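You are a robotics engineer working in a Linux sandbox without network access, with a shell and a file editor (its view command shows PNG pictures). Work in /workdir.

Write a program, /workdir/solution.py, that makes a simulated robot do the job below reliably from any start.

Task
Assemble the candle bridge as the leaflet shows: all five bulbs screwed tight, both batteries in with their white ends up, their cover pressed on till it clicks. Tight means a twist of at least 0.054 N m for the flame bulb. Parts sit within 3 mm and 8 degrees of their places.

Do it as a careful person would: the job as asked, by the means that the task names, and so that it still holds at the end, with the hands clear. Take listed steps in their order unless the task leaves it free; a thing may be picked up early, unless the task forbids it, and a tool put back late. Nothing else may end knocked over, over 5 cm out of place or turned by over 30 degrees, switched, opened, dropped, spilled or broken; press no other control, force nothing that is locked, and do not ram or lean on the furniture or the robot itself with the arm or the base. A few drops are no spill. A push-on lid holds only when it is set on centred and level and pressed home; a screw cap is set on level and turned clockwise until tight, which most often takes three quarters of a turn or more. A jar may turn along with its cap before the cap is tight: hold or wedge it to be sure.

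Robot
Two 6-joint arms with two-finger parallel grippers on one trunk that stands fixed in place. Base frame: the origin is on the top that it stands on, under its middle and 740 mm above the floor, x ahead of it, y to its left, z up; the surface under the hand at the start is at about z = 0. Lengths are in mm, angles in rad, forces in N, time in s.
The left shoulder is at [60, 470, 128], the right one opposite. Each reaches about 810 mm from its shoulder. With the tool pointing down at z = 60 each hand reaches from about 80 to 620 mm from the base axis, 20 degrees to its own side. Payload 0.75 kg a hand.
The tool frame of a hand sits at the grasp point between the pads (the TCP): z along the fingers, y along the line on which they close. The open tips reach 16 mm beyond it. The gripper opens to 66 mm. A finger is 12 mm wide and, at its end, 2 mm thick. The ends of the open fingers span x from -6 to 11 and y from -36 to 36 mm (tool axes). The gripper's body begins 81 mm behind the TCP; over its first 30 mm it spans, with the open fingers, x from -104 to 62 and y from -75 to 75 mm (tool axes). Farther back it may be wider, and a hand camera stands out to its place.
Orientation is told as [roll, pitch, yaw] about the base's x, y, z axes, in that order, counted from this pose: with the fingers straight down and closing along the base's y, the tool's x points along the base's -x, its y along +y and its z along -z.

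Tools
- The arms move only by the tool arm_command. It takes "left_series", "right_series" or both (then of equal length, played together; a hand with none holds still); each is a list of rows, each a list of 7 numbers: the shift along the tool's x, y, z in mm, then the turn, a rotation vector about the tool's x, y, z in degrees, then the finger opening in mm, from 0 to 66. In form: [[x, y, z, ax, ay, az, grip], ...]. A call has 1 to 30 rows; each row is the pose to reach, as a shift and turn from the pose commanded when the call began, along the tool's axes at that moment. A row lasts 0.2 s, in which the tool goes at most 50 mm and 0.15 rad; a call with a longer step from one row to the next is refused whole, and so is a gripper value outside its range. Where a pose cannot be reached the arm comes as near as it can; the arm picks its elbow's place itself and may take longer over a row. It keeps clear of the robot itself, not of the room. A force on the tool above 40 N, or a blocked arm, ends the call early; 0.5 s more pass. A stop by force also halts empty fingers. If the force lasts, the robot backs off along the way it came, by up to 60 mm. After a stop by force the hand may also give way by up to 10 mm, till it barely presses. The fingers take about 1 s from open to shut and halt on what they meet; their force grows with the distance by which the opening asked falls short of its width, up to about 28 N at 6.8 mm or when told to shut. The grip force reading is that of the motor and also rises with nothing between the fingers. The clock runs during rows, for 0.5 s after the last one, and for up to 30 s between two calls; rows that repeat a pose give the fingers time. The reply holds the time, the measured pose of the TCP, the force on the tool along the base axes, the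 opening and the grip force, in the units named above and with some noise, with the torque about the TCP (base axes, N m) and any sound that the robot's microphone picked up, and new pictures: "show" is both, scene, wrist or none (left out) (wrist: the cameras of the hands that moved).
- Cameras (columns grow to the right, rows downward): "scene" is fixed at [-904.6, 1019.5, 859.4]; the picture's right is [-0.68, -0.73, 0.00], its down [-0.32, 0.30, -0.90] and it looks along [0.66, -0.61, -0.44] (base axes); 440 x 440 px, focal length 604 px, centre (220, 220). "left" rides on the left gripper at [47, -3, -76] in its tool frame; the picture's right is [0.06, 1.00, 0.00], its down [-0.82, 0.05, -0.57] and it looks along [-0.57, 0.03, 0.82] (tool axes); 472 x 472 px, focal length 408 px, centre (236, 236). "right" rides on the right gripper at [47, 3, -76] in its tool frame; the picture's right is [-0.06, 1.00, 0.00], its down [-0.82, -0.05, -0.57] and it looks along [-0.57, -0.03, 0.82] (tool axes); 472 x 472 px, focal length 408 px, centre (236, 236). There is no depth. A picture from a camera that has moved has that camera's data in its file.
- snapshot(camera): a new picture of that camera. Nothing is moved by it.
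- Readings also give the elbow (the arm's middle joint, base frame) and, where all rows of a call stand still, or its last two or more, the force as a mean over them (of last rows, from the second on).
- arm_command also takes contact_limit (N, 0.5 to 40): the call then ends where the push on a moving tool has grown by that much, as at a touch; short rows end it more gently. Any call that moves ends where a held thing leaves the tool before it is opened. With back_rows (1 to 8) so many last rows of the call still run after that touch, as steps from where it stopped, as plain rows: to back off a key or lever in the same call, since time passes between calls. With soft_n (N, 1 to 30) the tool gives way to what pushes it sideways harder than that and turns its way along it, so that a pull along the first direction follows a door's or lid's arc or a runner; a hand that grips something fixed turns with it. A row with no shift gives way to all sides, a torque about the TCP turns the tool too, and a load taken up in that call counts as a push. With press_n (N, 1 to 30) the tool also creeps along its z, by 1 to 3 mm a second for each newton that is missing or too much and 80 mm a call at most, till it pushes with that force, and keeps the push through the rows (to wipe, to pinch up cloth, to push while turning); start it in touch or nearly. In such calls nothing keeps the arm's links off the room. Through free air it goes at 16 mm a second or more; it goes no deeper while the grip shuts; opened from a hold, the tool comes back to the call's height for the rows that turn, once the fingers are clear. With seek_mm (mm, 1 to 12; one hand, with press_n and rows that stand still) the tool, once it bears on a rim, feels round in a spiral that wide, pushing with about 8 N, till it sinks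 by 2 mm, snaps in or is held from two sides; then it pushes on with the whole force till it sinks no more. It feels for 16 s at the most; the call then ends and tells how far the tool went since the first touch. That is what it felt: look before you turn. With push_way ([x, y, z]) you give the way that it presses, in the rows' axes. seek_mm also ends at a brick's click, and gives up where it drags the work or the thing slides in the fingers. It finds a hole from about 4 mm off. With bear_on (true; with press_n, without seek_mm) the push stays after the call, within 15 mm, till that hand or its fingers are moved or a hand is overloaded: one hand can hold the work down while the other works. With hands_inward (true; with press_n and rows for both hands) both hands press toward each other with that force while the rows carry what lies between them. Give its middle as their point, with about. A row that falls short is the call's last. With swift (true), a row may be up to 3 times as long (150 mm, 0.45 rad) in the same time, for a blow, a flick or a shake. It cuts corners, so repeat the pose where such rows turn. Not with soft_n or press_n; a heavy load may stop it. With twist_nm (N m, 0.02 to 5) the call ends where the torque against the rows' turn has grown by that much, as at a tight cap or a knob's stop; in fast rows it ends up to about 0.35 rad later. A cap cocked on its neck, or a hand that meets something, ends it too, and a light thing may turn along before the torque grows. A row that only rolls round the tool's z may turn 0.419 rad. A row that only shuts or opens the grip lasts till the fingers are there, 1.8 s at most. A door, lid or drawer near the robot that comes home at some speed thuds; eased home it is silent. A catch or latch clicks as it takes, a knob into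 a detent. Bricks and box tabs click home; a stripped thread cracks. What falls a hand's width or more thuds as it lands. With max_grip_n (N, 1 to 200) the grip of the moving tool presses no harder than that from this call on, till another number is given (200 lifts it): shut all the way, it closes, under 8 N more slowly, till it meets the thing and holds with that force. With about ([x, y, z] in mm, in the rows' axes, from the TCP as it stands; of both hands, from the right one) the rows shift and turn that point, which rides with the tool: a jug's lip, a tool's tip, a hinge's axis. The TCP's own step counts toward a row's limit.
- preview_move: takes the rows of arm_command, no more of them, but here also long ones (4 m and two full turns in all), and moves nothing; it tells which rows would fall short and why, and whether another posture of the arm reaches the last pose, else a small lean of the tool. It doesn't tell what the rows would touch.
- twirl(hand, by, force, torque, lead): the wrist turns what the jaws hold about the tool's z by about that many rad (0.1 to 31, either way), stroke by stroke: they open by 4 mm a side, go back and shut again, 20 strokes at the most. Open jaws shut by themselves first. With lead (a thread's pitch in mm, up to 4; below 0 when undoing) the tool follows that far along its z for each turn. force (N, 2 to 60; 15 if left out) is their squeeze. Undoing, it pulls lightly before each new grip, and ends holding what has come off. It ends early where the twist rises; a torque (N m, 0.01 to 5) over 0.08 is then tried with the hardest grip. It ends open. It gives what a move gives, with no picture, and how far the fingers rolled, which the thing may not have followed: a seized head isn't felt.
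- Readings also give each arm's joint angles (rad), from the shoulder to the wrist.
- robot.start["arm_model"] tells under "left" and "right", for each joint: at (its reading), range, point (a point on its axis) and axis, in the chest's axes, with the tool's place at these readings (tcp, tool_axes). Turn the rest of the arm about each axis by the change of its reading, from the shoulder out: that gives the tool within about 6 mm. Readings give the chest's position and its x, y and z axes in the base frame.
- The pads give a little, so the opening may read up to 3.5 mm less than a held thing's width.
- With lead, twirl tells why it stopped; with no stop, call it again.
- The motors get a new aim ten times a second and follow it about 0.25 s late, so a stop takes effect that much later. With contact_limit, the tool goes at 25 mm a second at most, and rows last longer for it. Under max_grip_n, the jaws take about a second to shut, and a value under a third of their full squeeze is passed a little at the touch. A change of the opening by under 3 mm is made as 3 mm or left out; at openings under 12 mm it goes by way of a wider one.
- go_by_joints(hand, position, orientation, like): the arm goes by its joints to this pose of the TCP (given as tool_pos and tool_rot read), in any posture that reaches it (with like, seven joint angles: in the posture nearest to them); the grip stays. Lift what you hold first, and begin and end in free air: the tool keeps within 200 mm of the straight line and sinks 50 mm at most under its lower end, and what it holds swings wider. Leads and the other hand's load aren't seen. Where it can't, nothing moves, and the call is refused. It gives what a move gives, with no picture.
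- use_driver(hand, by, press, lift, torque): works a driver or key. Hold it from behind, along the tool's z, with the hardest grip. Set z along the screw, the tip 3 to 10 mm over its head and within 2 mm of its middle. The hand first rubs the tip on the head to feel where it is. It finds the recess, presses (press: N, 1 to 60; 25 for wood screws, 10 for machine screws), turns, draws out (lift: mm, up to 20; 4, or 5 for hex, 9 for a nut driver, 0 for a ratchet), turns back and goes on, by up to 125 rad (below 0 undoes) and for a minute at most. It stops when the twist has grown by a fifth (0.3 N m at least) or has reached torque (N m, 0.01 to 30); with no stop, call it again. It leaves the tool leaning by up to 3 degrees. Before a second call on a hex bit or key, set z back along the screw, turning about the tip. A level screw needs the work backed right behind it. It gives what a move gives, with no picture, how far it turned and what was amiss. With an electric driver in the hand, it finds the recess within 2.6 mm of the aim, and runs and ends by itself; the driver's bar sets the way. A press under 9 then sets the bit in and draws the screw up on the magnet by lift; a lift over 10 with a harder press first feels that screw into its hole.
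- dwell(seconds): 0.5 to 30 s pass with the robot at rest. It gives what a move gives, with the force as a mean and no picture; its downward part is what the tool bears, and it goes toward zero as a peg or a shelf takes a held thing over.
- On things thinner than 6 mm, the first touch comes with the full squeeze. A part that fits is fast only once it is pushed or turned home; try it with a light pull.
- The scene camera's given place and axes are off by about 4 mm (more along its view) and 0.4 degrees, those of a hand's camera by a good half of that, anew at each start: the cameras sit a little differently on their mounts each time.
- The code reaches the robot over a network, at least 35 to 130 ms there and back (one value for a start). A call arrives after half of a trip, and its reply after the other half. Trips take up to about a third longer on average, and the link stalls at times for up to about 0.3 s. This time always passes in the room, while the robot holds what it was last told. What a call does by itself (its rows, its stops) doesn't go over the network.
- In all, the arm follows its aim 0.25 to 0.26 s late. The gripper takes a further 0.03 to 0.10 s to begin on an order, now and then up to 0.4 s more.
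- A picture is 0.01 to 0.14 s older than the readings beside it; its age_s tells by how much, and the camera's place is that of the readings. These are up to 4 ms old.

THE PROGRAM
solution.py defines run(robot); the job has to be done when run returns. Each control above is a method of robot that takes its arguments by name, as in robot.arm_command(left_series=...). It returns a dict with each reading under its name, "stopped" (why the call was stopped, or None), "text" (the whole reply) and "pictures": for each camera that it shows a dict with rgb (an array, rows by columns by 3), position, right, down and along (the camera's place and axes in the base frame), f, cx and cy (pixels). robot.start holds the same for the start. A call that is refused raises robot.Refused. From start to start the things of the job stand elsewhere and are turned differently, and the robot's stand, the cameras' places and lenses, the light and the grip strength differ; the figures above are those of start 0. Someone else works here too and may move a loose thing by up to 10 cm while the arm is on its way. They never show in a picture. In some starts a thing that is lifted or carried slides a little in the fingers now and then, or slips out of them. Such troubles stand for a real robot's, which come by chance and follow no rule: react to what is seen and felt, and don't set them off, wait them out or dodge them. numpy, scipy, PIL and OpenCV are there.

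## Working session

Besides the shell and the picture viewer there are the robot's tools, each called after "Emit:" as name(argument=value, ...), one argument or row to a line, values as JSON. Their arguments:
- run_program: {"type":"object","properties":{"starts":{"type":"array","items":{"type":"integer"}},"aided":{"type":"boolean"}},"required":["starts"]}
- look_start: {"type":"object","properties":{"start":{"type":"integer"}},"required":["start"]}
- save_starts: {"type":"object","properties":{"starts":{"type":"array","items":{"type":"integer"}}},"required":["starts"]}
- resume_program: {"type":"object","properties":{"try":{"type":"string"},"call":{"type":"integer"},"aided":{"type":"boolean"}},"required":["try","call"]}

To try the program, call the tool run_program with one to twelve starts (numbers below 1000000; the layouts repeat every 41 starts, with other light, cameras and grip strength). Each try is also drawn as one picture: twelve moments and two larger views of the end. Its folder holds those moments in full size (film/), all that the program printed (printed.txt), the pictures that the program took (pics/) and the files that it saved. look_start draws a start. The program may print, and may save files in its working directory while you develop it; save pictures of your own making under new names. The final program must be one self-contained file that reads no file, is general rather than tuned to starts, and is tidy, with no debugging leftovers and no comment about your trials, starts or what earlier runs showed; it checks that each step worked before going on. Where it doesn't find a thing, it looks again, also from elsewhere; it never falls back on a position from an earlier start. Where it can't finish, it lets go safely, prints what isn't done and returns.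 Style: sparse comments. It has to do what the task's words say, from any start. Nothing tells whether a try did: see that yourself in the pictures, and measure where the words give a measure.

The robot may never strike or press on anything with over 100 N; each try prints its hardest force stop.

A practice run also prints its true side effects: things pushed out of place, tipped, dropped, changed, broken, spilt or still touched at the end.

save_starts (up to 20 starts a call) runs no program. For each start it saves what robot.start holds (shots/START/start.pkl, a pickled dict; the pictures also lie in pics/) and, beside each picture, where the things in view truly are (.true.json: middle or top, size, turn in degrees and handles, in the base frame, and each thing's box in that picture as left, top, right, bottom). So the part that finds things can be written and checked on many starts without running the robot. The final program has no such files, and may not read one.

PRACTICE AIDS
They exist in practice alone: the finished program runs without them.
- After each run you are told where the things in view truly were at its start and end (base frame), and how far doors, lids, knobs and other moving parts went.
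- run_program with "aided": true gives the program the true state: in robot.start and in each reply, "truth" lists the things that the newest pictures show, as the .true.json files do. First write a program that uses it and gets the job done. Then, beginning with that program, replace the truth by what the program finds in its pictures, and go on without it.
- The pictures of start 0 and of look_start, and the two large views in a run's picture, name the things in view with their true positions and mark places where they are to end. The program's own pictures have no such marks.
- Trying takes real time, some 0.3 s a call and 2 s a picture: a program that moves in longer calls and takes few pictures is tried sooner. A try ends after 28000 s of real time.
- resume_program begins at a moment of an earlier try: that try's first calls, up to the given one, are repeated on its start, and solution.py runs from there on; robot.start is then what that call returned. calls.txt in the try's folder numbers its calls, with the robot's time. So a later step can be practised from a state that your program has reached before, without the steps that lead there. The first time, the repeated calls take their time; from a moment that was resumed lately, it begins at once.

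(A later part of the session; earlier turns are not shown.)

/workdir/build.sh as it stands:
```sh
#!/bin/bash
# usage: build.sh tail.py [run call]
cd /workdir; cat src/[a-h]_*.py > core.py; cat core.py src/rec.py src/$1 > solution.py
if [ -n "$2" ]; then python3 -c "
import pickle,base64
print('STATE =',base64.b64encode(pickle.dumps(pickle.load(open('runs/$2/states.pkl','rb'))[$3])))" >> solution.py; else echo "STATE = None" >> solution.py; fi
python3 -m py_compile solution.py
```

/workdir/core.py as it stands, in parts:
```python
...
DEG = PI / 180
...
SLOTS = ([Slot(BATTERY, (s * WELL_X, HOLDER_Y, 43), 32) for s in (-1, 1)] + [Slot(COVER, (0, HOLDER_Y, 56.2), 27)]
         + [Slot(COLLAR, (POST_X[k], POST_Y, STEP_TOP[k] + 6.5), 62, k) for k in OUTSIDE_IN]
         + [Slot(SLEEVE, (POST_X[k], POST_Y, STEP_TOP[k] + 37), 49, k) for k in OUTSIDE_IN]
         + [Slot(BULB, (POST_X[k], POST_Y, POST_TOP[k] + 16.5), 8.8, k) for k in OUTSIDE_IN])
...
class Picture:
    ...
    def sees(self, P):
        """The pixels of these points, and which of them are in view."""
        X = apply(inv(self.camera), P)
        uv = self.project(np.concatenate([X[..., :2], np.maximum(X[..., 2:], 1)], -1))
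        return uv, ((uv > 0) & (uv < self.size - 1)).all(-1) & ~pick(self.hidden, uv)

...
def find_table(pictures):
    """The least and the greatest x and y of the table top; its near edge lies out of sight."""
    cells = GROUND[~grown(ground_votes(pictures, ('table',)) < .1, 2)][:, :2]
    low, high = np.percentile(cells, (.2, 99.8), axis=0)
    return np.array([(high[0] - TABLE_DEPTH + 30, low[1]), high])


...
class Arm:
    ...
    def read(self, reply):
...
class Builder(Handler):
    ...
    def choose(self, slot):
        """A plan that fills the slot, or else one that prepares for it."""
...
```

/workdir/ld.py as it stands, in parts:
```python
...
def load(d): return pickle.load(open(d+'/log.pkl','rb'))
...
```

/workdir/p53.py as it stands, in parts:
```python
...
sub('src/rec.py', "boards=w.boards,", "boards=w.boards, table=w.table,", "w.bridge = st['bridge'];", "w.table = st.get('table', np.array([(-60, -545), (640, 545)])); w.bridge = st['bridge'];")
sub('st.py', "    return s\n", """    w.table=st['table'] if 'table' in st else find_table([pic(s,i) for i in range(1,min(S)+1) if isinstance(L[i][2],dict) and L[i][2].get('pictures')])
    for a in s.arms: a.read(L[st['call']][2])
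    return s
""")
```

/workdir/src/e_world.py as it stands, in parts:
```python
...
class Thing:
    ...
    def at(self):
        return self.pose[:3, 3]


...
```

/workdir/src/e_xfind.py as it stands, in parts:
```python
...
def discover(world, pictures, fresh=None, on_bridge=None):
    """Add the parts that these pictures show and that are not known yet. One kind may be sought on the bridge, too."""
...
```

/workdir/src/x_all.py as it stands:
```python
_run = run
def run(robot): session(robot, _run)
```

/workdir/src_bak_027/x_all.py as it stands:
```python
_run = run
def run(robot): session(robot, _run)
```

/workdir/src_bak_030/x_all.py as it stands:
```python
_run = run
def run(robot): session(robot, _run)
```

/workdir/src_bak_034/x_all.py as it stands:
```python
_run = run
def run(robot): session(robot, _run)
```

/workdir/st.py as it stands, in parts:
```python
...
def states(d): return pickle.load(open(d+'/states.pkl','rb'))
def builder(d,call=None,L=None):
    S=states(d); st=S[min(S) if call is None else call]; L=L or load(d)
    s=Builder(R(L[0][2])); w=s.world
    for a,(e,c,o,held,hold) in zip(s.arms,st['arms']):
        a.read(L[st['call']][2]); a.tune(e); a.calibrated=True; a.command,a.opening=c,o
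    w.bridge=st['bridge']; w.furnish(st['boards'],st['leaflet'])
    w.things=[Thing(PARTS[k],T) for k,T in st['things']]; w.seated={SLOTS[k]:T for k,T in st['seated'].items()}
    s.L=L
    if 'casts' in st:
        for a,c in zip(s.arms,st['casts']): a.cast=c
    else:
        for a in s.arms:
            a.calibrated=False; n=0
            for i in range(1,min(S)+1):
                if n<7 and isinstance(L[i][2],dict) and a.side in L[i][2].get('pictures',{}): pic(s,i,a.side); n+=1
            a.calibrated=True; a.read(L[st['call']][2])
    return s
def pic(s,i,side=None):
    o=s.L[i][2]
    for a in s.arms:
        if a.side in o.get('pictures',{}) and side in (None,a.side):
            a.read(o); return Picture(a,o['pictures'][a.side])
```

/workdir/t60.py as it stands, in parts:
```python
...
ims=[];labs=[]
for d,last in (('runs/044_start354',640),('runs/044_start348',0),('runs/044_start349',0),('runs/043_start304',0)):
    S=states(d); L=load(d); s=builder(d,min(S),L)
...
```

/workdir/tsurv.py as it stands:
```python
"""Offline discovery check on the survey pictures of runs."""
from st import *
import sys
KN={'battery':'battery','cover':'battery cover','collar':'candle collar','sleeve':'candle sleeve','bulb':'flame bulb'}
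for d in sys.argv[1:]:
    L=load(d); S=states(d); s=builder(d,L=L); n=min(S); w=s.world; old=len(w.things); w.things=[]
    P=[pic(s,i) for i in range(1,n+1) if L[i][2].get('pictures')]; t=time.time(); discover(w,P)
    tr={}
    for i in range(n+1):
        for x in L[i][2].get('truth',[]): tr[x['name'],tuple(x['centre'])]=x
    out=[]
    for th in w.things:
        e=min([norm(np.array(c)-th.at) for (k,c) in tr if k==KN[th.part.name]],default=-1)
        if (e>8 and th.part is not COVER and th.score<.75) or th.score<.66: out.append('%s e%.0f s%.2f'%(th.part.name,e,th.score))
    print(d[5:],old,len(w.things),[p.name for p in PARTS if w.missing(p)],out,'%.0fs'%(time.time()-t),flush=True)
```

```bash
cd /workdir && python3 - <<'E'
s=open('st.py').read()
s=s.replace("    return s\n", """    w.table=st['table'] if 'table' in st else find_table([pic(s,i) for i in range(1,min(S)+1) if isinstance(L[i][2],dict) and L[i][2].get('pictures')])
    for a in s.arms: a.read(L[st['call']][2])
    return s
""")
open('st.py','w').write(s)
E
./build.sh x_all.py && cat > t62.py <<'E'
from st import *
d='runs/044_start354'
S=states(d); L=load(d); s=builder(d,max(S),L); w=s.world
print(w.table, sorted(S), len(L))
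for i in range(max(S),len(L)):
    if isinstance(L[i][2],dict) and L[i][2].get('pictures'):
        p=pic(s,i); uv,seen=p.sees(np.array([653,265,10.]))
        if seen:
            n=len(w.things); discover(w,[p]); print(i,uv.round(),[(t.part.name,t.at.round(),round(t.score,2)) for t in w.things[n:]],flush=True)
            if len(w.things)>n: break
slot=[x for x in SLOTS if x not in w.seated][0]
print(SLOTS.index(slot))
plan,direct=s.choose(slot); print(direct,plan.cost,plan.thing.at,plan.grasp.lean/DEG,plan.target.arm.side)
E
python3 t62.py; sed -n 268,330p runs/044_start354/dbg.txt | cut -c1-160
```

```text
[[ -45. -600.]
 [ 725.  565.]] [48, 79, 112, 135, 158, 184, 209, 239, 262, 285, 308, 331, 359] 826
362 [263. 413.] [('sleeve', array([665., 258.,  11.]), np.float64(0.92))]
12
False 7.436305087969926 [665.15 257.61  10.93] 62.0 left
    lower [-0.16  0.54 22.36 -0.    0.07  0.17] [ 3.1 -2.4  6. ]
    lower [-0.19 -0.02 11.97 -0.01  0.14 -0.1 ] [ 1.3 -1.4  5.7]
    lower [ 0.33 -0.68  0.61  0.29 -0.08 -0.54] [0.3 5.  6.7]
    bridge 0.70 594 [-0.17 -0.31 -0.15  0.14 -0.05  0.09]
    seen sleeve 0.98 87 2644 0.94 [-0.03 -0.03  1.04 -0.33  0.16  0.08]
CHECKPOINT 331
SLOT 11 sleeve
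  gone sleeve [581.5  258.92  11.79] 0.07
  pick sleeve left [581.5  258.92  11.79] up -0.01 lean 52 cost 6.54 score 0.03 152 [ 5.54  0.18 -0.09 -0.01 -1.33  1.01]
      peek peek_02_pick.png
TROUBLE the sleeve is not where it was pick
lead sleeve [581.5  258.92  11.79]
  pick sleeve left [575.52 334.66  11.68] up -0.02 lean -52 cost 7.29 score 0.85 153 [-2.24  2.8   1.6   0.96  3.28  0.18]
    at [ 0.62 -0.25  1.09 -0.16 -0.47 -0.37] [-9.5  2.8  5.6]
    grip 21.1 11.8
    load 0.88 159 [ 2.62  0.03 -0.09 -0.47 -0.34  0.32]
    bridge 0.77 183 [-1.68 -2.65  1.93 -0.42  0.4  -0.4 ]
    load 0.85 159 [ 0.08  0.02 -0.25 -0.21 -0.55 -0.29]
    bridge 0.77 263 [ 0.96  1.14 -0.17  0.08 -0.02  0.1 ]
    down 10 [-0.65  0.88 -0.32 -0.16  0.27  0.04]
    down 5 [ 1.1   0.23 -1.01 -0.24 -0.26 -0.07]
    down -4.5 [ 0.17  0.66  0.5  -0.19  0.13  0.36] [ 4.  -3.3  5.5]
    down -8 [ 0.17  0.52  0.94 -0.26 -0.2   0.22] [ 1.8 -3.2  6. ]
    load 0.89 137 [-0.17  0.04  0.14 -0.46  2.02 -0.5 ]
    lower [-0.04  0.68 30.99 -0.11 -0.18  0.42] [ 1.1 -0.1  3.9]
    lower [ 0.34  0.82 20.62 -0.03  0.08  0.43] [-2.4  1.3  3.5]
    lower [ 0.52  0.89 10.11  0.    0.06  0.14] [-6.   7.1  2.6]
    lower [0.84 0.76 1.06 0.03 0.12 0.01] [ 2.1 -1.9  5.4]
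    bridge 0.67 571 [-0.08 -0.43  0.1  -0.19  0.15  0.17]
    seen sleeve 0.96 79 8143 0.98 [ 0.22  0.4   0.17  0.04 -0.06 -0.12]
CHECKPOINT 359
SLOT 12 sleeve
search sleeve 0.7
  new sleeve [-60.33 102.64  11.19] -0.0 0.6
TROUBLE no sleeve can be taken choose
  gone sleeve [-60.33 102.64  11.19] 0.26
  pick sleeve left [-60.33 102.64  11.19] up -0.00 lean 52 cost 9.09 score 0.04 159 [-0.73  0.92 -0.24  0.56  0.06 -5.21]
      peek peek_03_pick.png
TROUBLE the sleeve is not where it was pick
lead sleeve [-60.33 102.64  11.19]
search sleeve -0.7
TROUBLE no sleeve can be taken choose
search sleeve 0
TROUBLE no sleeve can be taken choose
search sleeve 1.4
TROUBLE no sleeve can be taken choose
search sleeve -1.4
  new sleeve [-73.62 243.07  11.28] 0.0 0.45
TROUBLE no sleeve can be taken choose
  gone sleeve [-73.62 243.07  11.28] 0.18
  pick sleeve left [-73.62 243.07  11.28] up -0.00 lean 52 cost 8.14 score 0.06 155 [-2.62 -0.06 -0.38  1.07 -0.11  1.85]
      peek peek_04_pick.png
TROUBLE the sleeve is not where it was pick
lead sleeve [-73.62 243.07  11.28]
search sleeve 0.7
  new sleeve [-60.82  98.71  11.1 ] -0.01 0.5
TROUBLE no sleeve can be taken choose
  gone sleeve [-60.82  98.71  11.1 ] 0.27
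  pick sleeve left [-60.82  98.71  11.1 ] up -0.01 lean 52 cost 11.87 score 0.07 151 [-2.54 -0.66 -0.1   1.06 -0.01 -3.44]
      peek peek_05_pick.png
TROUBLE the sleeve is not where it was pick
lead sleeve [-60.82  98.71  11.1 ]
search sleeve -0.7
```

```bash
cd /workdir && timeout 550 python3 tsurv.py runs/044_* runs/043_start30[1-3] 2>&1 | cut -c1-200
```

```text
044_start348 18 18 [] ['collar e10 s0.75', 'battery e9 s0.69'] 26s
044_start349 18 18 [] [] 27s
044_start350 18 18 [] [] 16s
044_start352 18 18 [] [] 15s
044_start353 18 18 [] [] 25s
044_start354 18 18 [] ['collar e9 s0.72'] 30s
043_start301 18 18 [] [] 21s
043_start302 18 18 [] [] 19s
043_start303 18 18 [] [] 25s
```

Emit:
run_program(
  starts=[354,397,398,399,400,401],
)

```text
start 354: the program ran to its end; ended at 1277 s after 687 calls; force stops 0; side effects: none; picture: runs/045_start354/film.png
truly, at the start (base frame, mm): candle bridge middle [345.0, 2.0, 64.0], turned -6.0 degrees; candle collar middle [284.0, 429.0, 15.0], turned -146.0 degrees; candle sleeve middle [540.0, 457.0, 11.0], turned -29.0 degrees; candle collar middle [186.0, 197.0, 7.0], turned -72.0 degrees; candle sleeve middle [458.0, 183.0, 32.0], turned 160.0 degrees; candle collar middle [280.0, 237.0, 15.0], turned -78.0 degrees; candle sleeve middle [331.0, 237.0, 32.0], turned -117.0 degrees; candle collar middle [381.0, 178.0, 15.0], turned 27.0 degrees; candle sleeve middle [562.0, 343.0, 11.0], turned 89.0 degrees; candle collar middle [393.0, 387.0, 15.0], turned 165.0 degrees; candle sleeve middle [571.0, 267.0, 11.0], turned -90.0 degrees; battery middle [423.0, -150.0, 7.0], turned 0.0 degrees; battery middle [413.0, -336.0, 33.0], turned -162.0 degrees; flame bulb middle [238.0, -287.0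, 34.0], turned -20.0 degrees; flame bulb middle [250.0, -329.0, 34.0], turned -125.0 degrees; flame bulb middle [502.0, -352.0, 34.0], turned 51.0 degrees
truly, at the end (base frame, mm): candle bridge middle [251.0, -86.0, 64.0], turned 15.0 degrees; candle collar middle [351.0, -29.0, 37.0], turned -71.0 degrees; candle sleeve middle [189.0, -72.0, 85.0], turned -48.0 degrees; candle collar middle [297.0, -44.0, 55.0], turned 25.0 degrees; candle sleeve middle [135.0, -86.0, 67.0], turned 111.0 degrees; candle collar middle [189.0, -72.0, 55.0], turned 80.0 degrees; candle sleeve middle [352.0, -29.0, 67.0], turned -67.0 degrees; candle collar middle [134.0, -86.0, 37.0], turned 10.0 degrees; candle sleeve middle [243.0, -58.0, 103.0], turned 169.0 degrees; candle collar middle [243.0, -58.0, 73.0], turned 43.0 degrees; candle sleeve middle [297.0, -43.0, 85.0], turned -41.0 degrees; flame bulb middle [189.0, -71.0, 127.0], turned -58.0 degrees; flame bulb middle [243.0, -57.0, 145.0], turned 1.0 degrees; flame bulb middle [297.0, -43.0, 127.0], turned -110.0 degrees; flame bulb middle [135.0, -86.0, 109.0], turned -30.0 degrees; flame bulb middle [351.0, -29.0, 109.0], turned 81.0 degrees
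The candle bridge is assembled.

start 397: the program ran to its end; ended at 1184 s after 636 calls; force stops 0; side effects: none; picture: runs/045_start397/film.png
truly, at the start (base frame, mm): candle bridge middle [295.0, -15.0, 64.0], turned 53.0 degrees; candle collar middle [295.0, 215.0, 15.0], turned -90.0 degrees; candle sleeve middle [427.0, 304.0, 32.0], turned -48.0 degrees; candle collar middle [235.0, 196.0, 15.0], turned 123.0 degrees; candle sleeve middle [347.0, 220.0, 32.0], turned 14.0 degrees; candle collar middle [233.0, 284.0, 15.0], turned -42.0 degrees; candle sleeve middle [563.0, 311.0, 11.0], turned 92.0 degrees; candle collar middle [350.0, 329.0, 15.0], turned -5.0 degrees; candle sleeve middle [306.0, 425.0, 32.0], turned 52.0 degrees; candle collar middle [435.0, 421.0, 15.0], turned 16.0 degrees; candle sleeve middle [407.0, 345.0, 32.0], turned 105.0 degrees; battery middle [509.0, -250.0, 33.0], turned 25.0 degrees; flame bulb middle [246.0, -351.0, 34.0], turned 54.0 degrees; flame bulb middle [201.0, -353.0, 26.0], turned -67.0 degrees; flame bulb middle [239.0, -240.0, 34.0], turned 16.0 degrees; flame bulb middle [397.0, -281.0, 34.0], turned 123.0 degrees
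truly, at the end (base frame, mm): candle bridge middle [254.0, -84.0, 64.0], turned 17.0 degrees; candle collar middle [352.0, -22.0, 37.0], turned 99.0 degrees; candle sleeve middle [192.0, -72.0, 85.0], turned -5.0 degrees; candle collar middle [191.0, -72.0, 55.0], turned 2.0 degrees; candle sleeve middle [139.0, -89.0, 67.0], turned 27.0 degrees; candle collar middle [245.0, -56.0, 73.0], turned -159.0 degrees; candle sleeve middle [245.0, -56.0, 103.0], turned -168.0 degrees; candle collar middle [299.0, -39.0, 55.0], turned 49.0 degrees; candle sleeve middle [299.0, -39.0, 85.0], turned 159.0 degrees; candle collar middle [138.0, -89.0, 37.0], turned 3.0 degrees; candle sleeve middle [352.0, -23.0, 67.0], turned 127.0 degrees; flame bulb middle [299.0, -39.0, 127.0], turned 67.0 degrees; flame bulb middle [245.0, -56.0, 145.0], turned -49.0 degrees; flame bulb middle [192.0, -72.0, 127.0], turned 13.0 degrees; flame bulb middle [352.0, -23.0, 109.0], turned 134.0 degrees; flame bulb middle [138.0, -89.0, 109.0], turned -173.0 degrees
The candle bridge is assembled.

start 398: the program ran to its end; ended at 1309 s after 679 calls; force stops 0; side effects: none; picture: runs/045_start398/film.png
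truly, at the start (base frame, mm): candle bridge middle [265.0, -65.0, 64.0], turned -9.0 degrees; candle collar middle [144.0, 265.0, 11.0], turned -120.0 degrees; candle sleeve middle [276.0, 368.0, 32.0], turned 109.0 degrees; candle collar middle [194.0, 196.0, 15.0], turned -84.0 degrees; candle sleeve middle [278.0, 145.0, 32.0], turned 159.0 degrees; candle collar middle [199.0, 349.0, 15.0], turned -63.0 degrees; candle sleeve middle [397.0, 310.0, 32.0], turned -30.0 degrees; candle collar middle [452.0, 242.0, 15.0], turned -106.0 degrees; candle sleeve middle [337.0, 236.0, 32.0], turned 58.0 degrees; candle collar middle [282.0, 225.0, 15.0], turned 159.0 degrees; candle sleeve middle [409.0, 373.0, 32.0], turned -65.0 degrees; battery middle [313.0, -491.0, 33.0], turned -99.0 degrees; battery middle [296.0, -228.0, 25.0], turned 29.0 degrees; flame bulb middle [210.0, -464.0, 17.0], turned -76.0 degrees; flame bulb middle [338.0, -324.0, 34.0], turned -142.0 degrees; flame bulb middle [479.0, -382.0, 26.0], turned -36.0 degrees
truly, at the end (base frame, mm): candle bridge middle [255.0, -89.0, 64.0], turned 14.0 degrees; candle collar middle [248.0, -60.0, 73.0], turned 40.0 degrees; candle sleeve middle [247.0, -59.0, 103.0], turned -83.0 degrees; candle collar middle [356.0, -32.0, 37.0], turned 12.0 degrees; candle sleeve middle [139.0, -87.0, 67.0], turned 127.0 degrees; candle collar middle [302.0, -46.0, 55.0], turned 126.0 degrees; candle sleeve middle [302.0, -46.0, 85.0], turned -128.0 degrees; candle collar middle [139.0, -88.0, 37.0], turned -170.0 degrees; candle collar middle [193.0, -74.0, 55.0], turned 70.0 degrees; candle sleeve middle [356.0, -32.0, 67.0], turned 175.0 degrees; flame bulb middle [247.0, -60.0, 145.0], turned 164.0 degrees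; flame bulb middle [301.0, -46.0, 127.0], turned -132.0 degrees; flame bulb middle [356.0, -32.0, 109.0], turned 72.0 degrees; flame bulb middle [139.0, -88.0, 109.0], turned -141.0 degrees; battery cover middle [264.0, -124.0, 56.0], turned 14.0 degrees; parts board middle [323.0, -394.0, 12.0], turned -89.0 degrees
The candle bridge is assembled.

start 399: the program ran to its end; ended at 1199 s after 656 calls; force stops 0; side effects: none; picture: runs/045_start399/film.png
truly, at the start (base frame, mm): candle bridge middle [347.0, -9.0, 64.0], turned 0.0 degrees; candle collar middle [271.0, 174.0, 15.0], turned -106.0 degrees; candle sleeve middle [341.0, 466.0, 11.0], turned -1.0 degrees; candle sleeve middle [468.0, 296.0, 32.0], turned -41.0 degrees; candle collar middle [223.0, 401.0, 15.0], turned 43.0 degrees; candle sleeve middle [502.0, 240.0, 32.0], turned 120.0 degrees; candle collar middle [459.0, 160.0, 13.0], turned 16.0 degrees; candle sleeve middle [323.0, 335.0, 32.0], turned 119.0 degrees; candle collar middle [361.0, 224.0, 15.0], turned 55.0 degrees; candle sleeve middle [410.0, 460.0, 11.0], turned -2.0 degrees; battery middle [468.0, -420.0, 33.0], turned 13.0 degrees; battery middle [472.0, -371.0, 33.0], turned 104.0 degrees; flame bulb middle [265.0, -333.0, 34.0], turned -154.0 degrees; flame bulb middle [240.0, -402.0, 34.0], turned 106.0 degrees; flame bulb middle [269.0, -249.0, 34.0], turned 29.0 degrees; flame bulb middle [508.0, -271.0, 34.0], turned -5.0 degrees
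truly, at the end (base frame, mm): candle bridge middle [248.0, -93.0, 64.0], turned 17.0 degrees; candle collar middle [186.0, -80.0, 55.0], turned 48.0 degrees; candle sleeve middle [239.0, -64.0, 103.0], turned -174.0 degrees; candle collar middle [346.0, -32.0, 37.0], turned 69.0 degrees; candle sleeve middle [131.0, -96.0, 67.0], turned -109.0 degrees; candle collar middle [239.0, -65.0, 73.0], turned 169.0 degrees; candle sleeve middle [346.0, -33.0, 67.0], turned 85.0 degrees; candle collar middle [293.0, -49.0, 55.0], turned -61.0 degrees; candle sleeve middle [186.0, -80.0, 85.0], turned -157.0 degrees; candle collar middle [132.0, -97.0, 37.0], turned 62.0 degrees; candle sleeve middle [293.0, -48.0, 85.0], turned -175.0 degrees; flame bulb middle [293.0, -48.0, 127.0], turned -124.0 degrees; flame bulb middle [239.0, -64.0, 145.0], turned 107.0 degrees; flame bulb middle [185.0, -80.0, 127.0], turned 73.0 degrees; flame bulb middle [132.0, -96.0, 109.0], turned -105.0 degrees; flame bulb middle [346.0, -32.0, 109.0], turned -154.0 degrees
The candle bridge is assembled.

start 400: the program ran to its end; ended at 1265 s after 684 calls; force stops 0; side effects: none; picture: runs/045_start400/film.png
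truly, at the start (base frame, mm): candle bridge middle [255.0, 46.0, 64.0], turned -100.0 degrees; candle sleeve middle [570.0, 477.0, 11.0], turned -85.0 degrees; candle collar middle [270.0, 376.0, 15.0], turned 42.0 degrees; candle sleeve middle [407.0, 356.0, 32.0], turned -2.0 degrees; candle collar middle [223.0, 450.0, 12.0], turned 147.0 degrees; candle sleeve middle [397.0, 429.0, 32.0], turned -98.0 degrees; candle collar middle [370.0, 265.0, 15.0], turned -90.0 degrees; candle sleeve middle [328.0, 398.0, 32.0], turned -83.0 degrees; candle collar middle [332.0, 466.0, 15.0], turned -26.0 degrees; candle sleeve middle [498.0, 378.0, 32.0], turned -89.0 degrees; battery middle [500.0, -185.0, 33.0], turned 36.0 degrees; battery middle [442.0, -353.0, 33.0], turned 176.0 degrees; flame bulb middle [205.0, -206.0, 26.0], turned -24.0 degrees; flame bulb middle [267.0, -178.0, 34.0], turned -151.0 degrees; flame bulb middle [213.0, -258.0, 26.0], turned 40.0 degrees; flame bulb middle [424.0, -145.0, 34.0], turned 30.0 degrees
truly, at the end (base frame, mm): candle bridge middle [242.0, -25.0, 64.0], turned -164.0 degrees; candle collar middle [304.0, -38.0, 55.0], turned -116.0 degrees; candle sleeve middle [250.0, -54.0, 103.0], turned 12.0 degrees; candle collar middle [197.0, -68.0, 55.0], turned 178.0 degrees; candle sleeve middle [142.0, -84.0, 67.0], turned -93.0 degrees; candle collar middle [250.0, -54.0, 73.0], turned -78.0 degrees; candle sleeve middle [197.0, -69.0, 85.0], turned -24.0 degrees; candle collar middle [358.0, -24.0, 37.0], turned 58.0 degrees; candle sleeve middle [305.0, -39.0, 85.0], turned 18.0 degrees; candle collar middle [143.0, -83.0, 37.0], turned 88.0 degrees; candle sleeve middle [358.0, -23.0, 67.0], turned -155.0 degrees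; flame bulb middle [197.0, -69.0, 127.0], turned 3.0 degrees; flame bulb middle [143.0, -84.0, 109.0], turned 120.0 degrees; flame bulb middle [250.0, -54.0, 145.0], turned 35.0 degrees; flame bulb middle [304.0, -39.0, 127.0], turned 115.0 degrees; flame bulb middle [358.0, -24.0, 109.0], turned 58.0 degrees
The candle bridge is assembled.

start 401: the program ran to its end; ended at 1270 s after 650 calls; force stops 0; side effects: none; picture: runs/045_start401/film.png
truly, at the start (base frame, mm): candle bridge middle [256.0, -44.0, 64.0], turned -162.0 degrees; candle collar middle [123.0, 327.0, 12.0], turned -59.0 degrees; candle sleeve middle [213.0, 151.0, 32.0], turned 152.0 degrees; candle collar middle [140.0, 181.0, 15.0], turned 128.0 degrees; candle sleeve middle [406.0, 92.0, 11.0], turned 179.0 degrees; candle collar middle [191.0, 360.0, 15.0], turned 3.0 degrees; candle sleeve middle [376.0, 306.0, 32.0], turned -4.0 degrees; candle collar middle [412.0, 247.0, 15.0], turned -125.0 degrees; candle sleeve middle [316.0, 166.0, 32.0], turned -161.0 degrees; candle collar middle [393.0, 362.0, 15.0], turned -59.0 degrees; candle sleeve middle [335.0, 420.0, 11.0], turned 178.0 degrees; battery middle [386.0, -425.0, 33.0], turned -56.0 degrees; battery middle [390.0, -333.0, 33.0], turned 163.0 degrees; flame bulb middle [194.0, -438.0, 34.0], turned -27.0 degrees; flame bulb middle [300.0, -285.0, 34.0], turned 154.0 degrees; flame bulb middle [236.0, -380.0, 34.0], turned -60.0 degrees
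truly, at the end (base frame, mm): candle bridge middle [236.0, -31.0, 64.0], turned -165.0 degrees; candle collar middle [244.0, -61.0, 73.0], turned 94.0 degrees; candle sleeve middle [135.0, -90.0, 67.0], turned 125.0 degrees; candle collar middle [298.0, -46.0, 55.0], turned -86.0 degrees; candle sleeve middle [352.0, -32.0, 67.0], turned -94.0 degrees; candle collar middle [190.0, -75.0, 55.0], turned -153.0 degrees; candle sleeve middle [189.0, -75.0, 85.0], turned 170.0 degrees; candle collar middle [352.0, -31.0, 37.0], turned -61.0 degrees; candle sleeve middle [298.0, -46.0, 85.0], turned 177.0 degrees; candle collar middle [136.0, -90.0, 37.0], turned -161.0 degrees; candle sleeve middle [244.0, -60.0, 103.0], turned 49.0 degrees; flame bulb middle [298.0, -46.0, 127.0], turned -64.0 degrees; flame bulb middle [190.0, -75.0, 127.0], turned 101.0 degrees; flame bulb middle [244.0, -60.0, 145.0], turned 64.0 degrees; flame bulb middle [352.0, -31.0, 109.0], turned 12.0 degrees; flame bulb middle [136.0, -89.0, 109.0], turned -131.0 degrees
The candle bridge is assembled.
```

```bash
cd /workdir && python3 rep.py 045 | grep -v " load \| down \| at \[" | cut -c1-170 | head -80
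```

```text
== runs/045_start354 slots 18 real 1261.33 cpu 105.36 things 18
  27 [0 battery] bridge 0.84 707 [ 2.04 6. -7.31 1.34 0.08 0.03]
  32 [0 battery] bridge 0.93 560 [ 0.94 -6.92 7.79 -1.44 -0.04 0.28]
  257 [10 sleeve] STALLED
== runs/045_start397 slots 18 real 1204.63 cpu 112.49 things 18
== runs/045_start398 slots 18 real 1289.58 cpu 118.65 things 18
  97 [3 collar] STALLED
  107 [3 collar] TROUBLE the part has shifted in the hand refit_load
  164 [5 collar] STALLED
== runs/045_start399 slots 18 real 1159.76 cpu 103.54 things 18
== runs/045_start400 slots 18 real 1235.75 cpu 114.8 things 18
  119 [4 collar] STALLED
  172 [6 collar] STALLED
  180 [6 collar] STALLED
== runs/045_start401 slots 18 real 1289.93 cpu 125.49 things 18
  98 [3 collar] STALLED
  329 [14 bulb] STALLED
  345 [14 bulb] bridge 0.45 645 [ 0.39 -0.14 -0.46 -0.06 0.06 -0.28]
```

View /workdir/runs/045_start398/film.png

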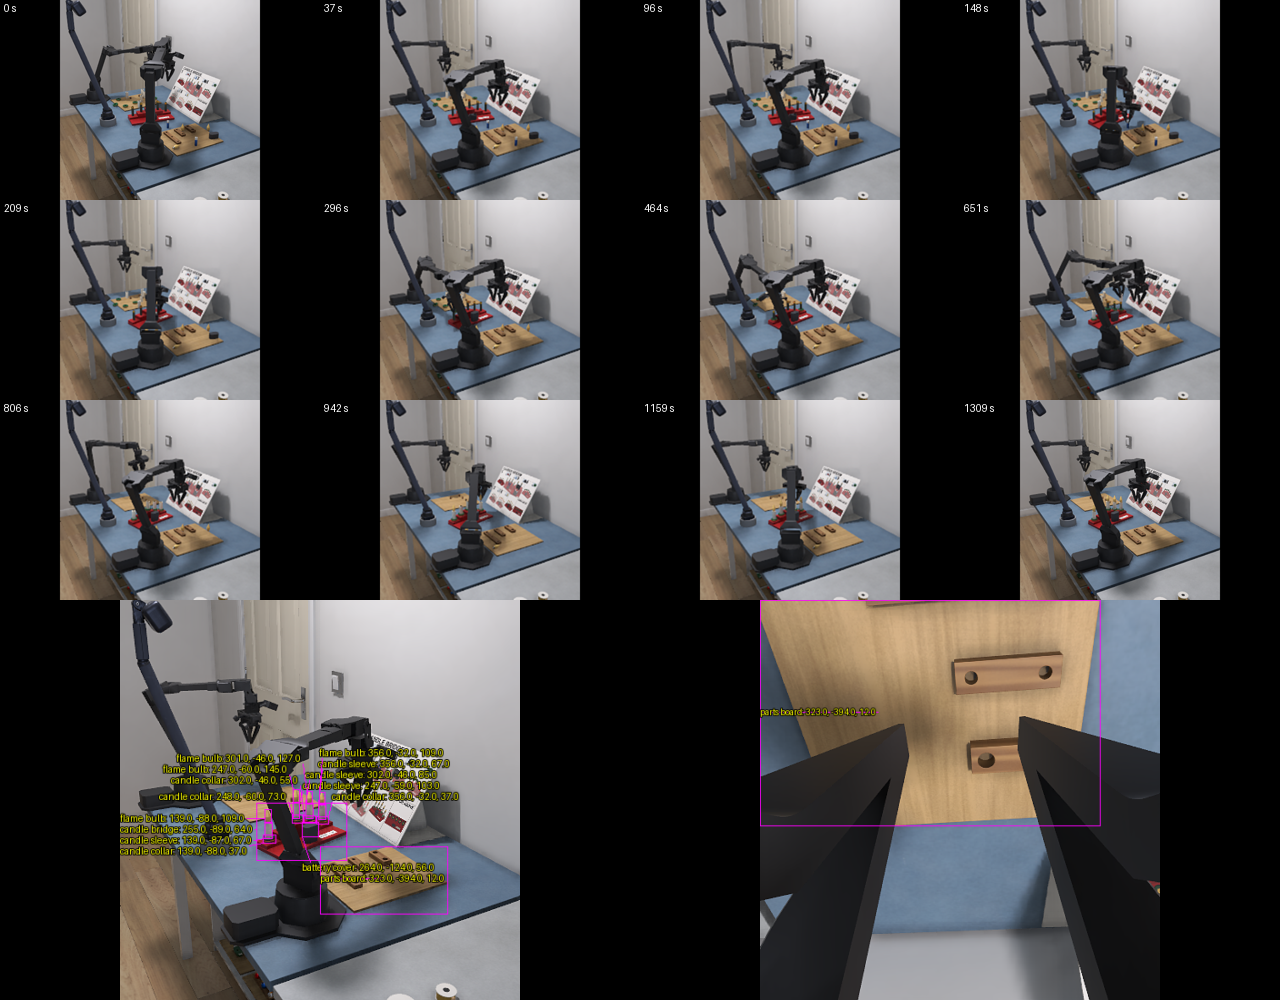

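Emit:
run_program(
  starts=[443,444,445,446,448,449],
)

```text
start 443: the program ran to its end; ended at 1230 s after 649 calls; force stops 0; side effects: none; picture: runs/046_start443/film.png
truly, at the start (base frame, mm): candle bridge middle [299.0, -8.0, 64.0], turned 137.0 degrees; candle collar middle [288.0, 218.0, 15.0], turned -90.0 degrees; candle sleeve middle [409.0, 266.0, 32.0], turned 113.0 degrees; candle collar middle [228.0, 303.0, 15.0], turned 10.0 degrees; candle sleeve middle [344.0, 231.0, 32.0], turned 57.0 degrees; candle collar middle [211.0, 393.0, 11.0], turned 145.0 degrees; candle sleeve middle [340.0, 382.0, 32.0], turned 28.0 degrees; candle collar middle [507.0, 381.0, 15.0], turned 80.0 degrees; candle sleeve middle [428.0, 428.0, 32.0], turned -10.0 degrees; candle collar middle [517.0, 254.0, 15.0], turned 117.0 degrees; candle sleeve middle [433.0, 144.0, 11.0], turned 178.0 degrees; battery middle [509.0, -331.0, 33.0], turned 89.0 degrees; battery middle [488.0, -415.0, 33.0], turned -80.0 degrees; flame bulb middle [216.0, -383.0, 26.0], turned -33.0 degrees; flame bulb middle [262.0, -269.0, 34.0], turned -63.0 degrees; flame bulb middle [250.0, -345.0, 34.0], turned 146.0 degrees
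truly, at the end (base frame, mm): candle bridge middle [232.0, -34.0, 64.0], turned -165.0 degrees; candle collar middle [348.0, -35.0, 37.0], turned 85.0 degrees; candle sleeve middle [293.0, -50.0, 85.0], turned 77.0 degrees; candle collar middle [185.0, -78.0, 55.0], turned -131.0 degrees; candle sleeve middle [347.0, -34.0, 67.0], turned -55.0 degrees; candle collar middle [240.0, -64.0, 73.0], turned -98.0 degrees; candle sleeve middle [185.0, -78.0, 85.0], turned -173.0 degrees; candle collar middle [131.0, -92.0, 37.0], turned 49.0 degrees; candle sleeve middle [131.0, -92.0, 67.0], turned -99.0 degrees; candle collar middle [294.0, -50.0, 55.0], turned 93.0 degrees; candle sleeve middle [239.0, -63.0, 103.0], turned -79.0 degrees; flame bulb middle [239.0, -63.0, 145.0], turned -17.0 degrees; flame bulb middle [293.0, -49.0, 127.0], turned -28.0 degrees; flame bulb middle [348.0, -35.0, 109.0], turned -149.0 degrees; flame bulb middle [131.0, -92.0, 109.0], turned 147.0 degrees; battery cover middle [223.0, 1.0, 56.0], turned -166.0 degrees
The candle bridge is assembled.

start 444: the program ran to its end; ended at 1303 s after 377 calls; force stops 0; side effects: cb collar1 on the floor; picture: runs/046_start444/film.png
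truly, at the start (base frame, mm): candle bridge middle [294.0, -49.0, 64.0], turned -15.0 degrees; candle collar middle [239.0, 225.0, 15.0], turned -156.0 degrees; candle sleeve middle [392.0, 130.0, 32.0], turned -173.0 degrees; candle collar middle [116.0, 213.0, 7.0], turned 124.0 degrees; candle sleeve middle [313.0, 215.0, 32.0], turned -51.0 degrees; candle sleeve middle [478.0, 227.0, 32.0], turned 29.0 degrees; candle collar middle [325.0, 372.0, 15.0], turned 80.0 degrees; candle sleeve middle [457.0, 325.0, 32.0], turned 179.0 degrees; candle collar middle [477.0, 381.0, 13.0], turned -55.0 degrees; candle sleeve middle [286.0, 154.0, 32.0], turned 96.0 degrees; battery middle [456.0, -233.0, 33.0], turned 116.0 degrees; battery middle [277.0, -238.0, 33.0], turned 168.0 degrees; flame bulb middle [210.0, -259.0, 34.0], turned 81.0 degrees; flame bulb middle [173.0, -305.0, 26.0], turned -30.0 degrees; flame bulb middle [441.0, -353.0, 34.0], turned 21.0 degrees; flame bulb middle [321.0, -480.0, 34.0], turned -179.0 degrees
truly, at the end (base frame, mm): candle bridge middle [335.0, 51.0, 56.0], turned -2.0 degrees; candle collar middle [239.0, 225.0, 15.0], turned -156.0 degrees; candle sleeve middle [392.0, 130.0, 32.0], turned -173.0 degrees; candle sleeve middle [313.0, 215.0, 32.0], turned -51.0 degrees; candle sleeve middle [478.0, 227.0, 32.0], turned 29.0 degrees; candle collar middle [325.0, 372.0, 15.0], turned 80.0 degrees; candle sleeve middle [457.0, 325.0, 32.0], turned 179.0 degrees; candle collar middle [223.0, 31.0, 27.0], turned -180.0 degrees; candle sleeve middle [286.0, 154.0, 32.0], turned 96.0 degrees; flame bulb middle [210.0, -259.0, 34.0], turned 81.0 degrees; flame bulb middle [194.0, -456.0, 34.0], turned -139.0 degrees; flame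 bulb middle [173.0, -305.0, 26.0], turned -30.0 degrees; flame bulb middle [441.0, -353.0, 34.0], turned 21.0 degrees; flame bulb middle [321.0, -480.0, 34.0], turned -179.0 degrees; battery cover middle [335.0, 46.0, 92.0], turned 178.0 degrees; parts board middle [330.0, -360.0, 12.0], turned -90.0 degrees
Stopped: the bridge was not found.
Not fitted: collar (4), sleeve (5), bulb (5).

start 445: the program ran to its end; ended at 1338 s after 691 calls; force stops 0; side effects: none; picture: runs/046_start445/film.png
truly, at the start (base frame, mm): candle bridge middle [285.0, 45.0, 64.0], turned -117.0 degrees; candle collar middle [71.0, 284.0, 7.0], turned 127.0 degrees; candle sleeve middle [513.0, 299.0, 11.0], turned 94.0 degrees; candle sleeve middle [298.0, 272.0, 32.0], turned 29.0 degrees; candle collar middle [238.0, 449.0, 15.0], turned 179.0 degrees; candle sleeve middle [323.0, 479.0, 32.0], turned -175.0 degrees; candle collar middle [389.0, 474.0, 15.0], turned -98.0 degrees; candle sleeve middle [437.0, 297.0, 32.0], turned -3.0 degrees; candle collar middle [439.0, 366.0, 15.0], turned -25.0 degrees; candle sleeve middle [369.0, 328.0, 32.0], turned -31.0 degrees; battery middle [464.0, -216.0, 33.0], turned -173.0 degrees; battery middle [394.0, -359.0, 33.0], turned -100.0 degrees; flame bulb middle [189.0, -220.0, 34.0], turned 145.0 degrees; flame bulb middle [199.0, -161.0, 34.0], turned -115.0 degrees; flame bulb middle [295.0, -270.0, 34.0], turned 9.0 degrees; flame bulb middle [359.0, -168.0, 20.0], turned 73.0 degrees
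truly, at the end (base frame, mm): candle bridge middle [245.0, -28.0, 64.0], turned -161.0 degrees; candle collar middle [202.0, -75.0, 55.0], turned 10.0 degrees; candle sleeve middle [254.0, -57.0, 103.0], turned 105.0 degrees; candle collar middle [308.0, -38.0, 55.0], turned 169.0 degrees; candle sleeve middle [149.0, -94.0, 67.0], turned -162.0 degrees; candle collar middle [254.0, -57.0, 73.0], turned -67.0 degrees; candle sleeve middle [202.0, -75.0, 85.0], turned -112.0 degrees; candle collar middle [360.0, -20.0, 37.0], turned -58.0 degrees; candle sleeve middle [360.0, -19.0, 67.0], turned -72.0 degrees; candle collar middle [149.0, -93.0, 37.0], turned -47.0 degrees; candle sleeve middle [307.0, -38.0, 85.0], turned 99.0 degrees; flame bulb middle [307.0, -38.0, 127.0], turned 148.0 degrees; flame bulb middle [360.0, -19.0, 109.0], turned -105.0 degrees; flame bulb middle [202.0, -75.0, 127.0], turned -120.0 degrees; flame bulb middle [149.0, -93.0, 109.0], turned -95.0 degrees; flame bulb middle [254.0, -56.0, 145.0], turned 3.0 degrees
The candle bridge is assembled.

start 446: the program ran to its end; ended at 1257 s after 666 calls; force stops 0; side effects: none; picture: runs/046_start446/film.png
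truly, at the start (base frame, mm): candle bridge middle [316.0, 22.0, 64.0], turned -152.0 degrees; candle collar middle [231.0, 242.0, 15.0], turned 63.0 degrees; candle sleeve middle [510.0, 366.0, 32.0], turned 156.0 degrees; candle collar middle [295.0, 290.0, 15.0], turned -90.0 degrees; candle sleeve middle [529.0, 414.0, 32.0], turned -170.0 degrees; candle sleeve middle [461.0, 172.0, 32.0], turned 83.0 degrees; candle collar middle [539.0, 308.0, 12.0], turned 74.0 degrees; candle sleeve middle [408.0, 374.0, 32.0], turned 54.0 degrees; candle collar middle [325.0, 361.0, 15.0], turned -85.0 degrees; candle sleeve middle [396.0, 460.0, 11.0], turned -4.0 degrees; battery middle [384.0, -218.0, 33.0], turned -38.0 degrees; battery middle [369.0, -370.0, 33.0], turned 89.0 degrees; flame bulb middle [232.0, -277.0, 34.0], turned 133.0 degrees; flame bulb middle [231.0, -224.0, 17.0], turned -95.0 degrees; flame bulb middle [234.0, -179.0, 34.0], turned 127.0 degrees; flame bulb middle [501.0, -325.0, 34.0], turned 96.0 degrees
truly, at the end (base frame, mm): candle bridge middle [239.0, -34.0, 64.0], turned -165.0 degrees; candle collar middle [300.0, -49.0, 55.0], turned -30.0 degrees; candle sleeve middle [300.0, -48.0, 85.0], turned 68.0 degrees; candle collar middle [354.0, -34.0, 37.0], turned 6.0 degrees; candle sleeve middle [192.0, -77.0, 85.0], turned 116.0 degrees; candle collar middle [192.0, -78.0, 55.0], turned -38.0 degrees; candle sleeve middle [355.0, -34.0, 67.0], turned 50.0 degrees; candle collar middle [246.0, -63.0, 73.0], turned 41.0 degrees; candle sleeve middle [139.0, -92.0, 67.0], turned -20.0 degrees; candle collar middle [138.0, -92.0, 37.0], turned 50.0 degrees; candle sleeve middle [246.0, -63.0, 103.0], turned -176.0 degrees;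 flame bulb middle [192.0, -77.0, 127.0], turned 143.0 degrees; flame bulb middle [246.0, -63.0, 145.0], turned -2.0 degrees; flame bulb middle [354.0, -34.0, 109.0], turned 153.0 degrees; flame bulb middle [138.0, -92.0, 109.0], turned -3.0 degrees; flame bulb middle [300.0, -49.0, 127.0], turned 104.0 degrees
The candle bridge is assembled.

start 448: the program ran to its end; ended at 1227 s after 649 calls; force stops 0; side effects: none; picture: runs/046_start448/film.png
truly, at the start (base frame, mm): candle bridge middle [274.0, 9.0, 64.0], turned 22.0 degrees; candle collar middle [259.0, 235.0, 15.0], turned 146.0 degrees; candle sleeve middle [500.0, 251.0, 32.0], turned -82.0 degrees; candle sleeve middle [377.0, 395.0, 32.0], turned -34.0 degrees; candle collar middle [289.0, 319.0, 15.0], turned 86.0 degrees; candle sleeve middle [420.0, 429.0, 32.0], turned -48.0 degrees; candle collar middle [356.0, 340.0, 15.0], turned -24.0 degrees; candle sleeve middle [409.0, 249.0, 32.0], turned 131.0 degrees; candle collar middle [485.0, 479.0, 15.0], turned -123.0 degrees; candle sleeve middle [343.0, 458.0, 32.0], turned -135.0 degrees; battery middle [505.0, -165.0, 33.0], turned -35.0 degrees; flame bulb middle [203.0, -264.0, 26.0], turned 28.0 degrees; flame bulb middle [265.0, -235.0, 34.0], turned 16.0 degrees; flame bulb middle [371.0, -270.0, 34.0], turned 30.0 degrees; flame bulb middle [565.0, -196.0, 9.0], turned -95.0 degrees; battery cover middle [484.0, -330.0, 22.0], turned 105.0 degrees
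truly, at the end (base frame, mm): candle bridge middle [236.0, -26.0, 64.0], turned -165.0 degrees; candle collar middle [189.0, -70.0, 55.0], turned -38.0 degrees; candle sleeve middle [352.0, -27.0, 67.0], turned -132.0 degrees; candle collar middle [244.0, -55.0, 73.0], turned -49.0 degrees; candle sleeve middle [244.0, -56.0, 103.0], turned 133.0 degrees; candle collar middle [297.0, -41.0, 55.0], turned -174.0 degrees; candle sleeve middle [298.0, -41.0, 85.0], turned 39.0 degrees; candle collar middle [135.0, -84.0, 37.0], turned -170.0 degrees; candle sleeve middle [135.0, -84.0, 67.0], turned 56.0 degrees; candle collar middle [352.0, -26.0, 37.0], turned -66.0 degrees; candle sleeve middle [190.0, -70.0, 85.0], turned 16.0 degrees; flame bulb middle [298.0, -41.0, 127.0], turned 34.0 degrees; flame bulb middle [135.0, -84.0, 109.0], turned -73.0 degrees; flame bulb middle [189.0, -70.0, 127.0], turned 21.0 degrees; flame bulb middle [352.0, -27.0, 109.0], turned -28.0 degrees; flame bulb middle [243.0, -55.0, 145.0], turned -155.0 degrees
The candle bridge is assembled.

start 449: the program ran to its end; ended at 1218 s after 648 calls; force stops 0; side effects: none; picture: runs/046_start449/film.png
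truly, at the start (base frame, mm): candle bridge middle [351.0, -4.0, 64.0], turned -91.0 degrees; candle sleeve middle [332.0, 184.0, 32.0], turned -161.0 degrees; candle collar middle [225.0, 409.0, 13.0], turned 30.0 degrees; candle sleeve middle [395.0, 230.0, 32.0], turned 58.0 degrees; candle collar middle [239.0, 177.0, 15.0], turned -51.0 degrees; candle sleeve middle [476.0, 270.0, 32.0], turned -29.0 degrees; candle collar middle [412.0, 433.0, 14.0], turned -5.0 degrees; candle sleeve middle [515.0, 408.0, 32.0], turned 177.0 degrees; candle collar middle [328.0, 439.0, 12.0], turned 121.0 degrees; candle sleeve middle [511.0, 313.0, 32.0], turned 93.0 degrees; battery middle [489.0, -268.0, 33.0], turned -8.0 degrees; battery middle [499.0, -327.0, 33.0], turned -76.0 degrees; flame bulb middle [209.0, -258.0, 26.0], turned 140.0 degrees; flame bulb middle [234.0, -353.0, 34.0], turned -111.0 degrees; flame bulb middle [284.0, -399.0, 34.0], turned -48.0 degrees; flame bulb middle [392.0, -244.0, 34.0], turned -142.0 degrees
truly, at the end (base frame, mm): candle bridge middle [240.0, -34.0, 64.0], turned -163.0 degrees; candle collar middle [356.0, -30.0, 37.0], turned -118.0 degrees; candle sleeve middle [303.0, -47.0, 85.0], turned -126.0 degrees; candle collar middle [249.0, -62.0, 73.0], turned -174.0 degrees; candle sleeve middle [142.0, -95.0, 67.0], turned 7.0 degrees; candle collar middle [141.0, -95.0, 37.0], turned -38.0 degrees; candle sleeve middle [196.0, -78.0, 85.0], turned -111.0 degrees; candle collar middle [303.0, -46.0, 55.0], turned 43.0 degrees; candle sleeve middle [356.0, -30.0, 67.0], turned 95.0 degrees; candle collar middle [195.0, -78.0, 55.0], turned -39.0 degrees; candle sleeve middle [249.0, -62.0, 103.0], turned 42.0 degrees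; flame bulb middle [303.0, -47.0, 127.0], turned 168.0 degrees; flame bulb middle [249.0, -63.0, 145.0], turned -110.0 degrees; flame bulb middle [195.0, -79.0, 127.0], turned 2.0 degrees; flame bulb middle [142.0, -95.0, 109.0], turned 107.0 degrees; flame bulb middle [356.0, -30.0, 109.0], turned -180.0 degrees
The candle bridge is assembled.
```

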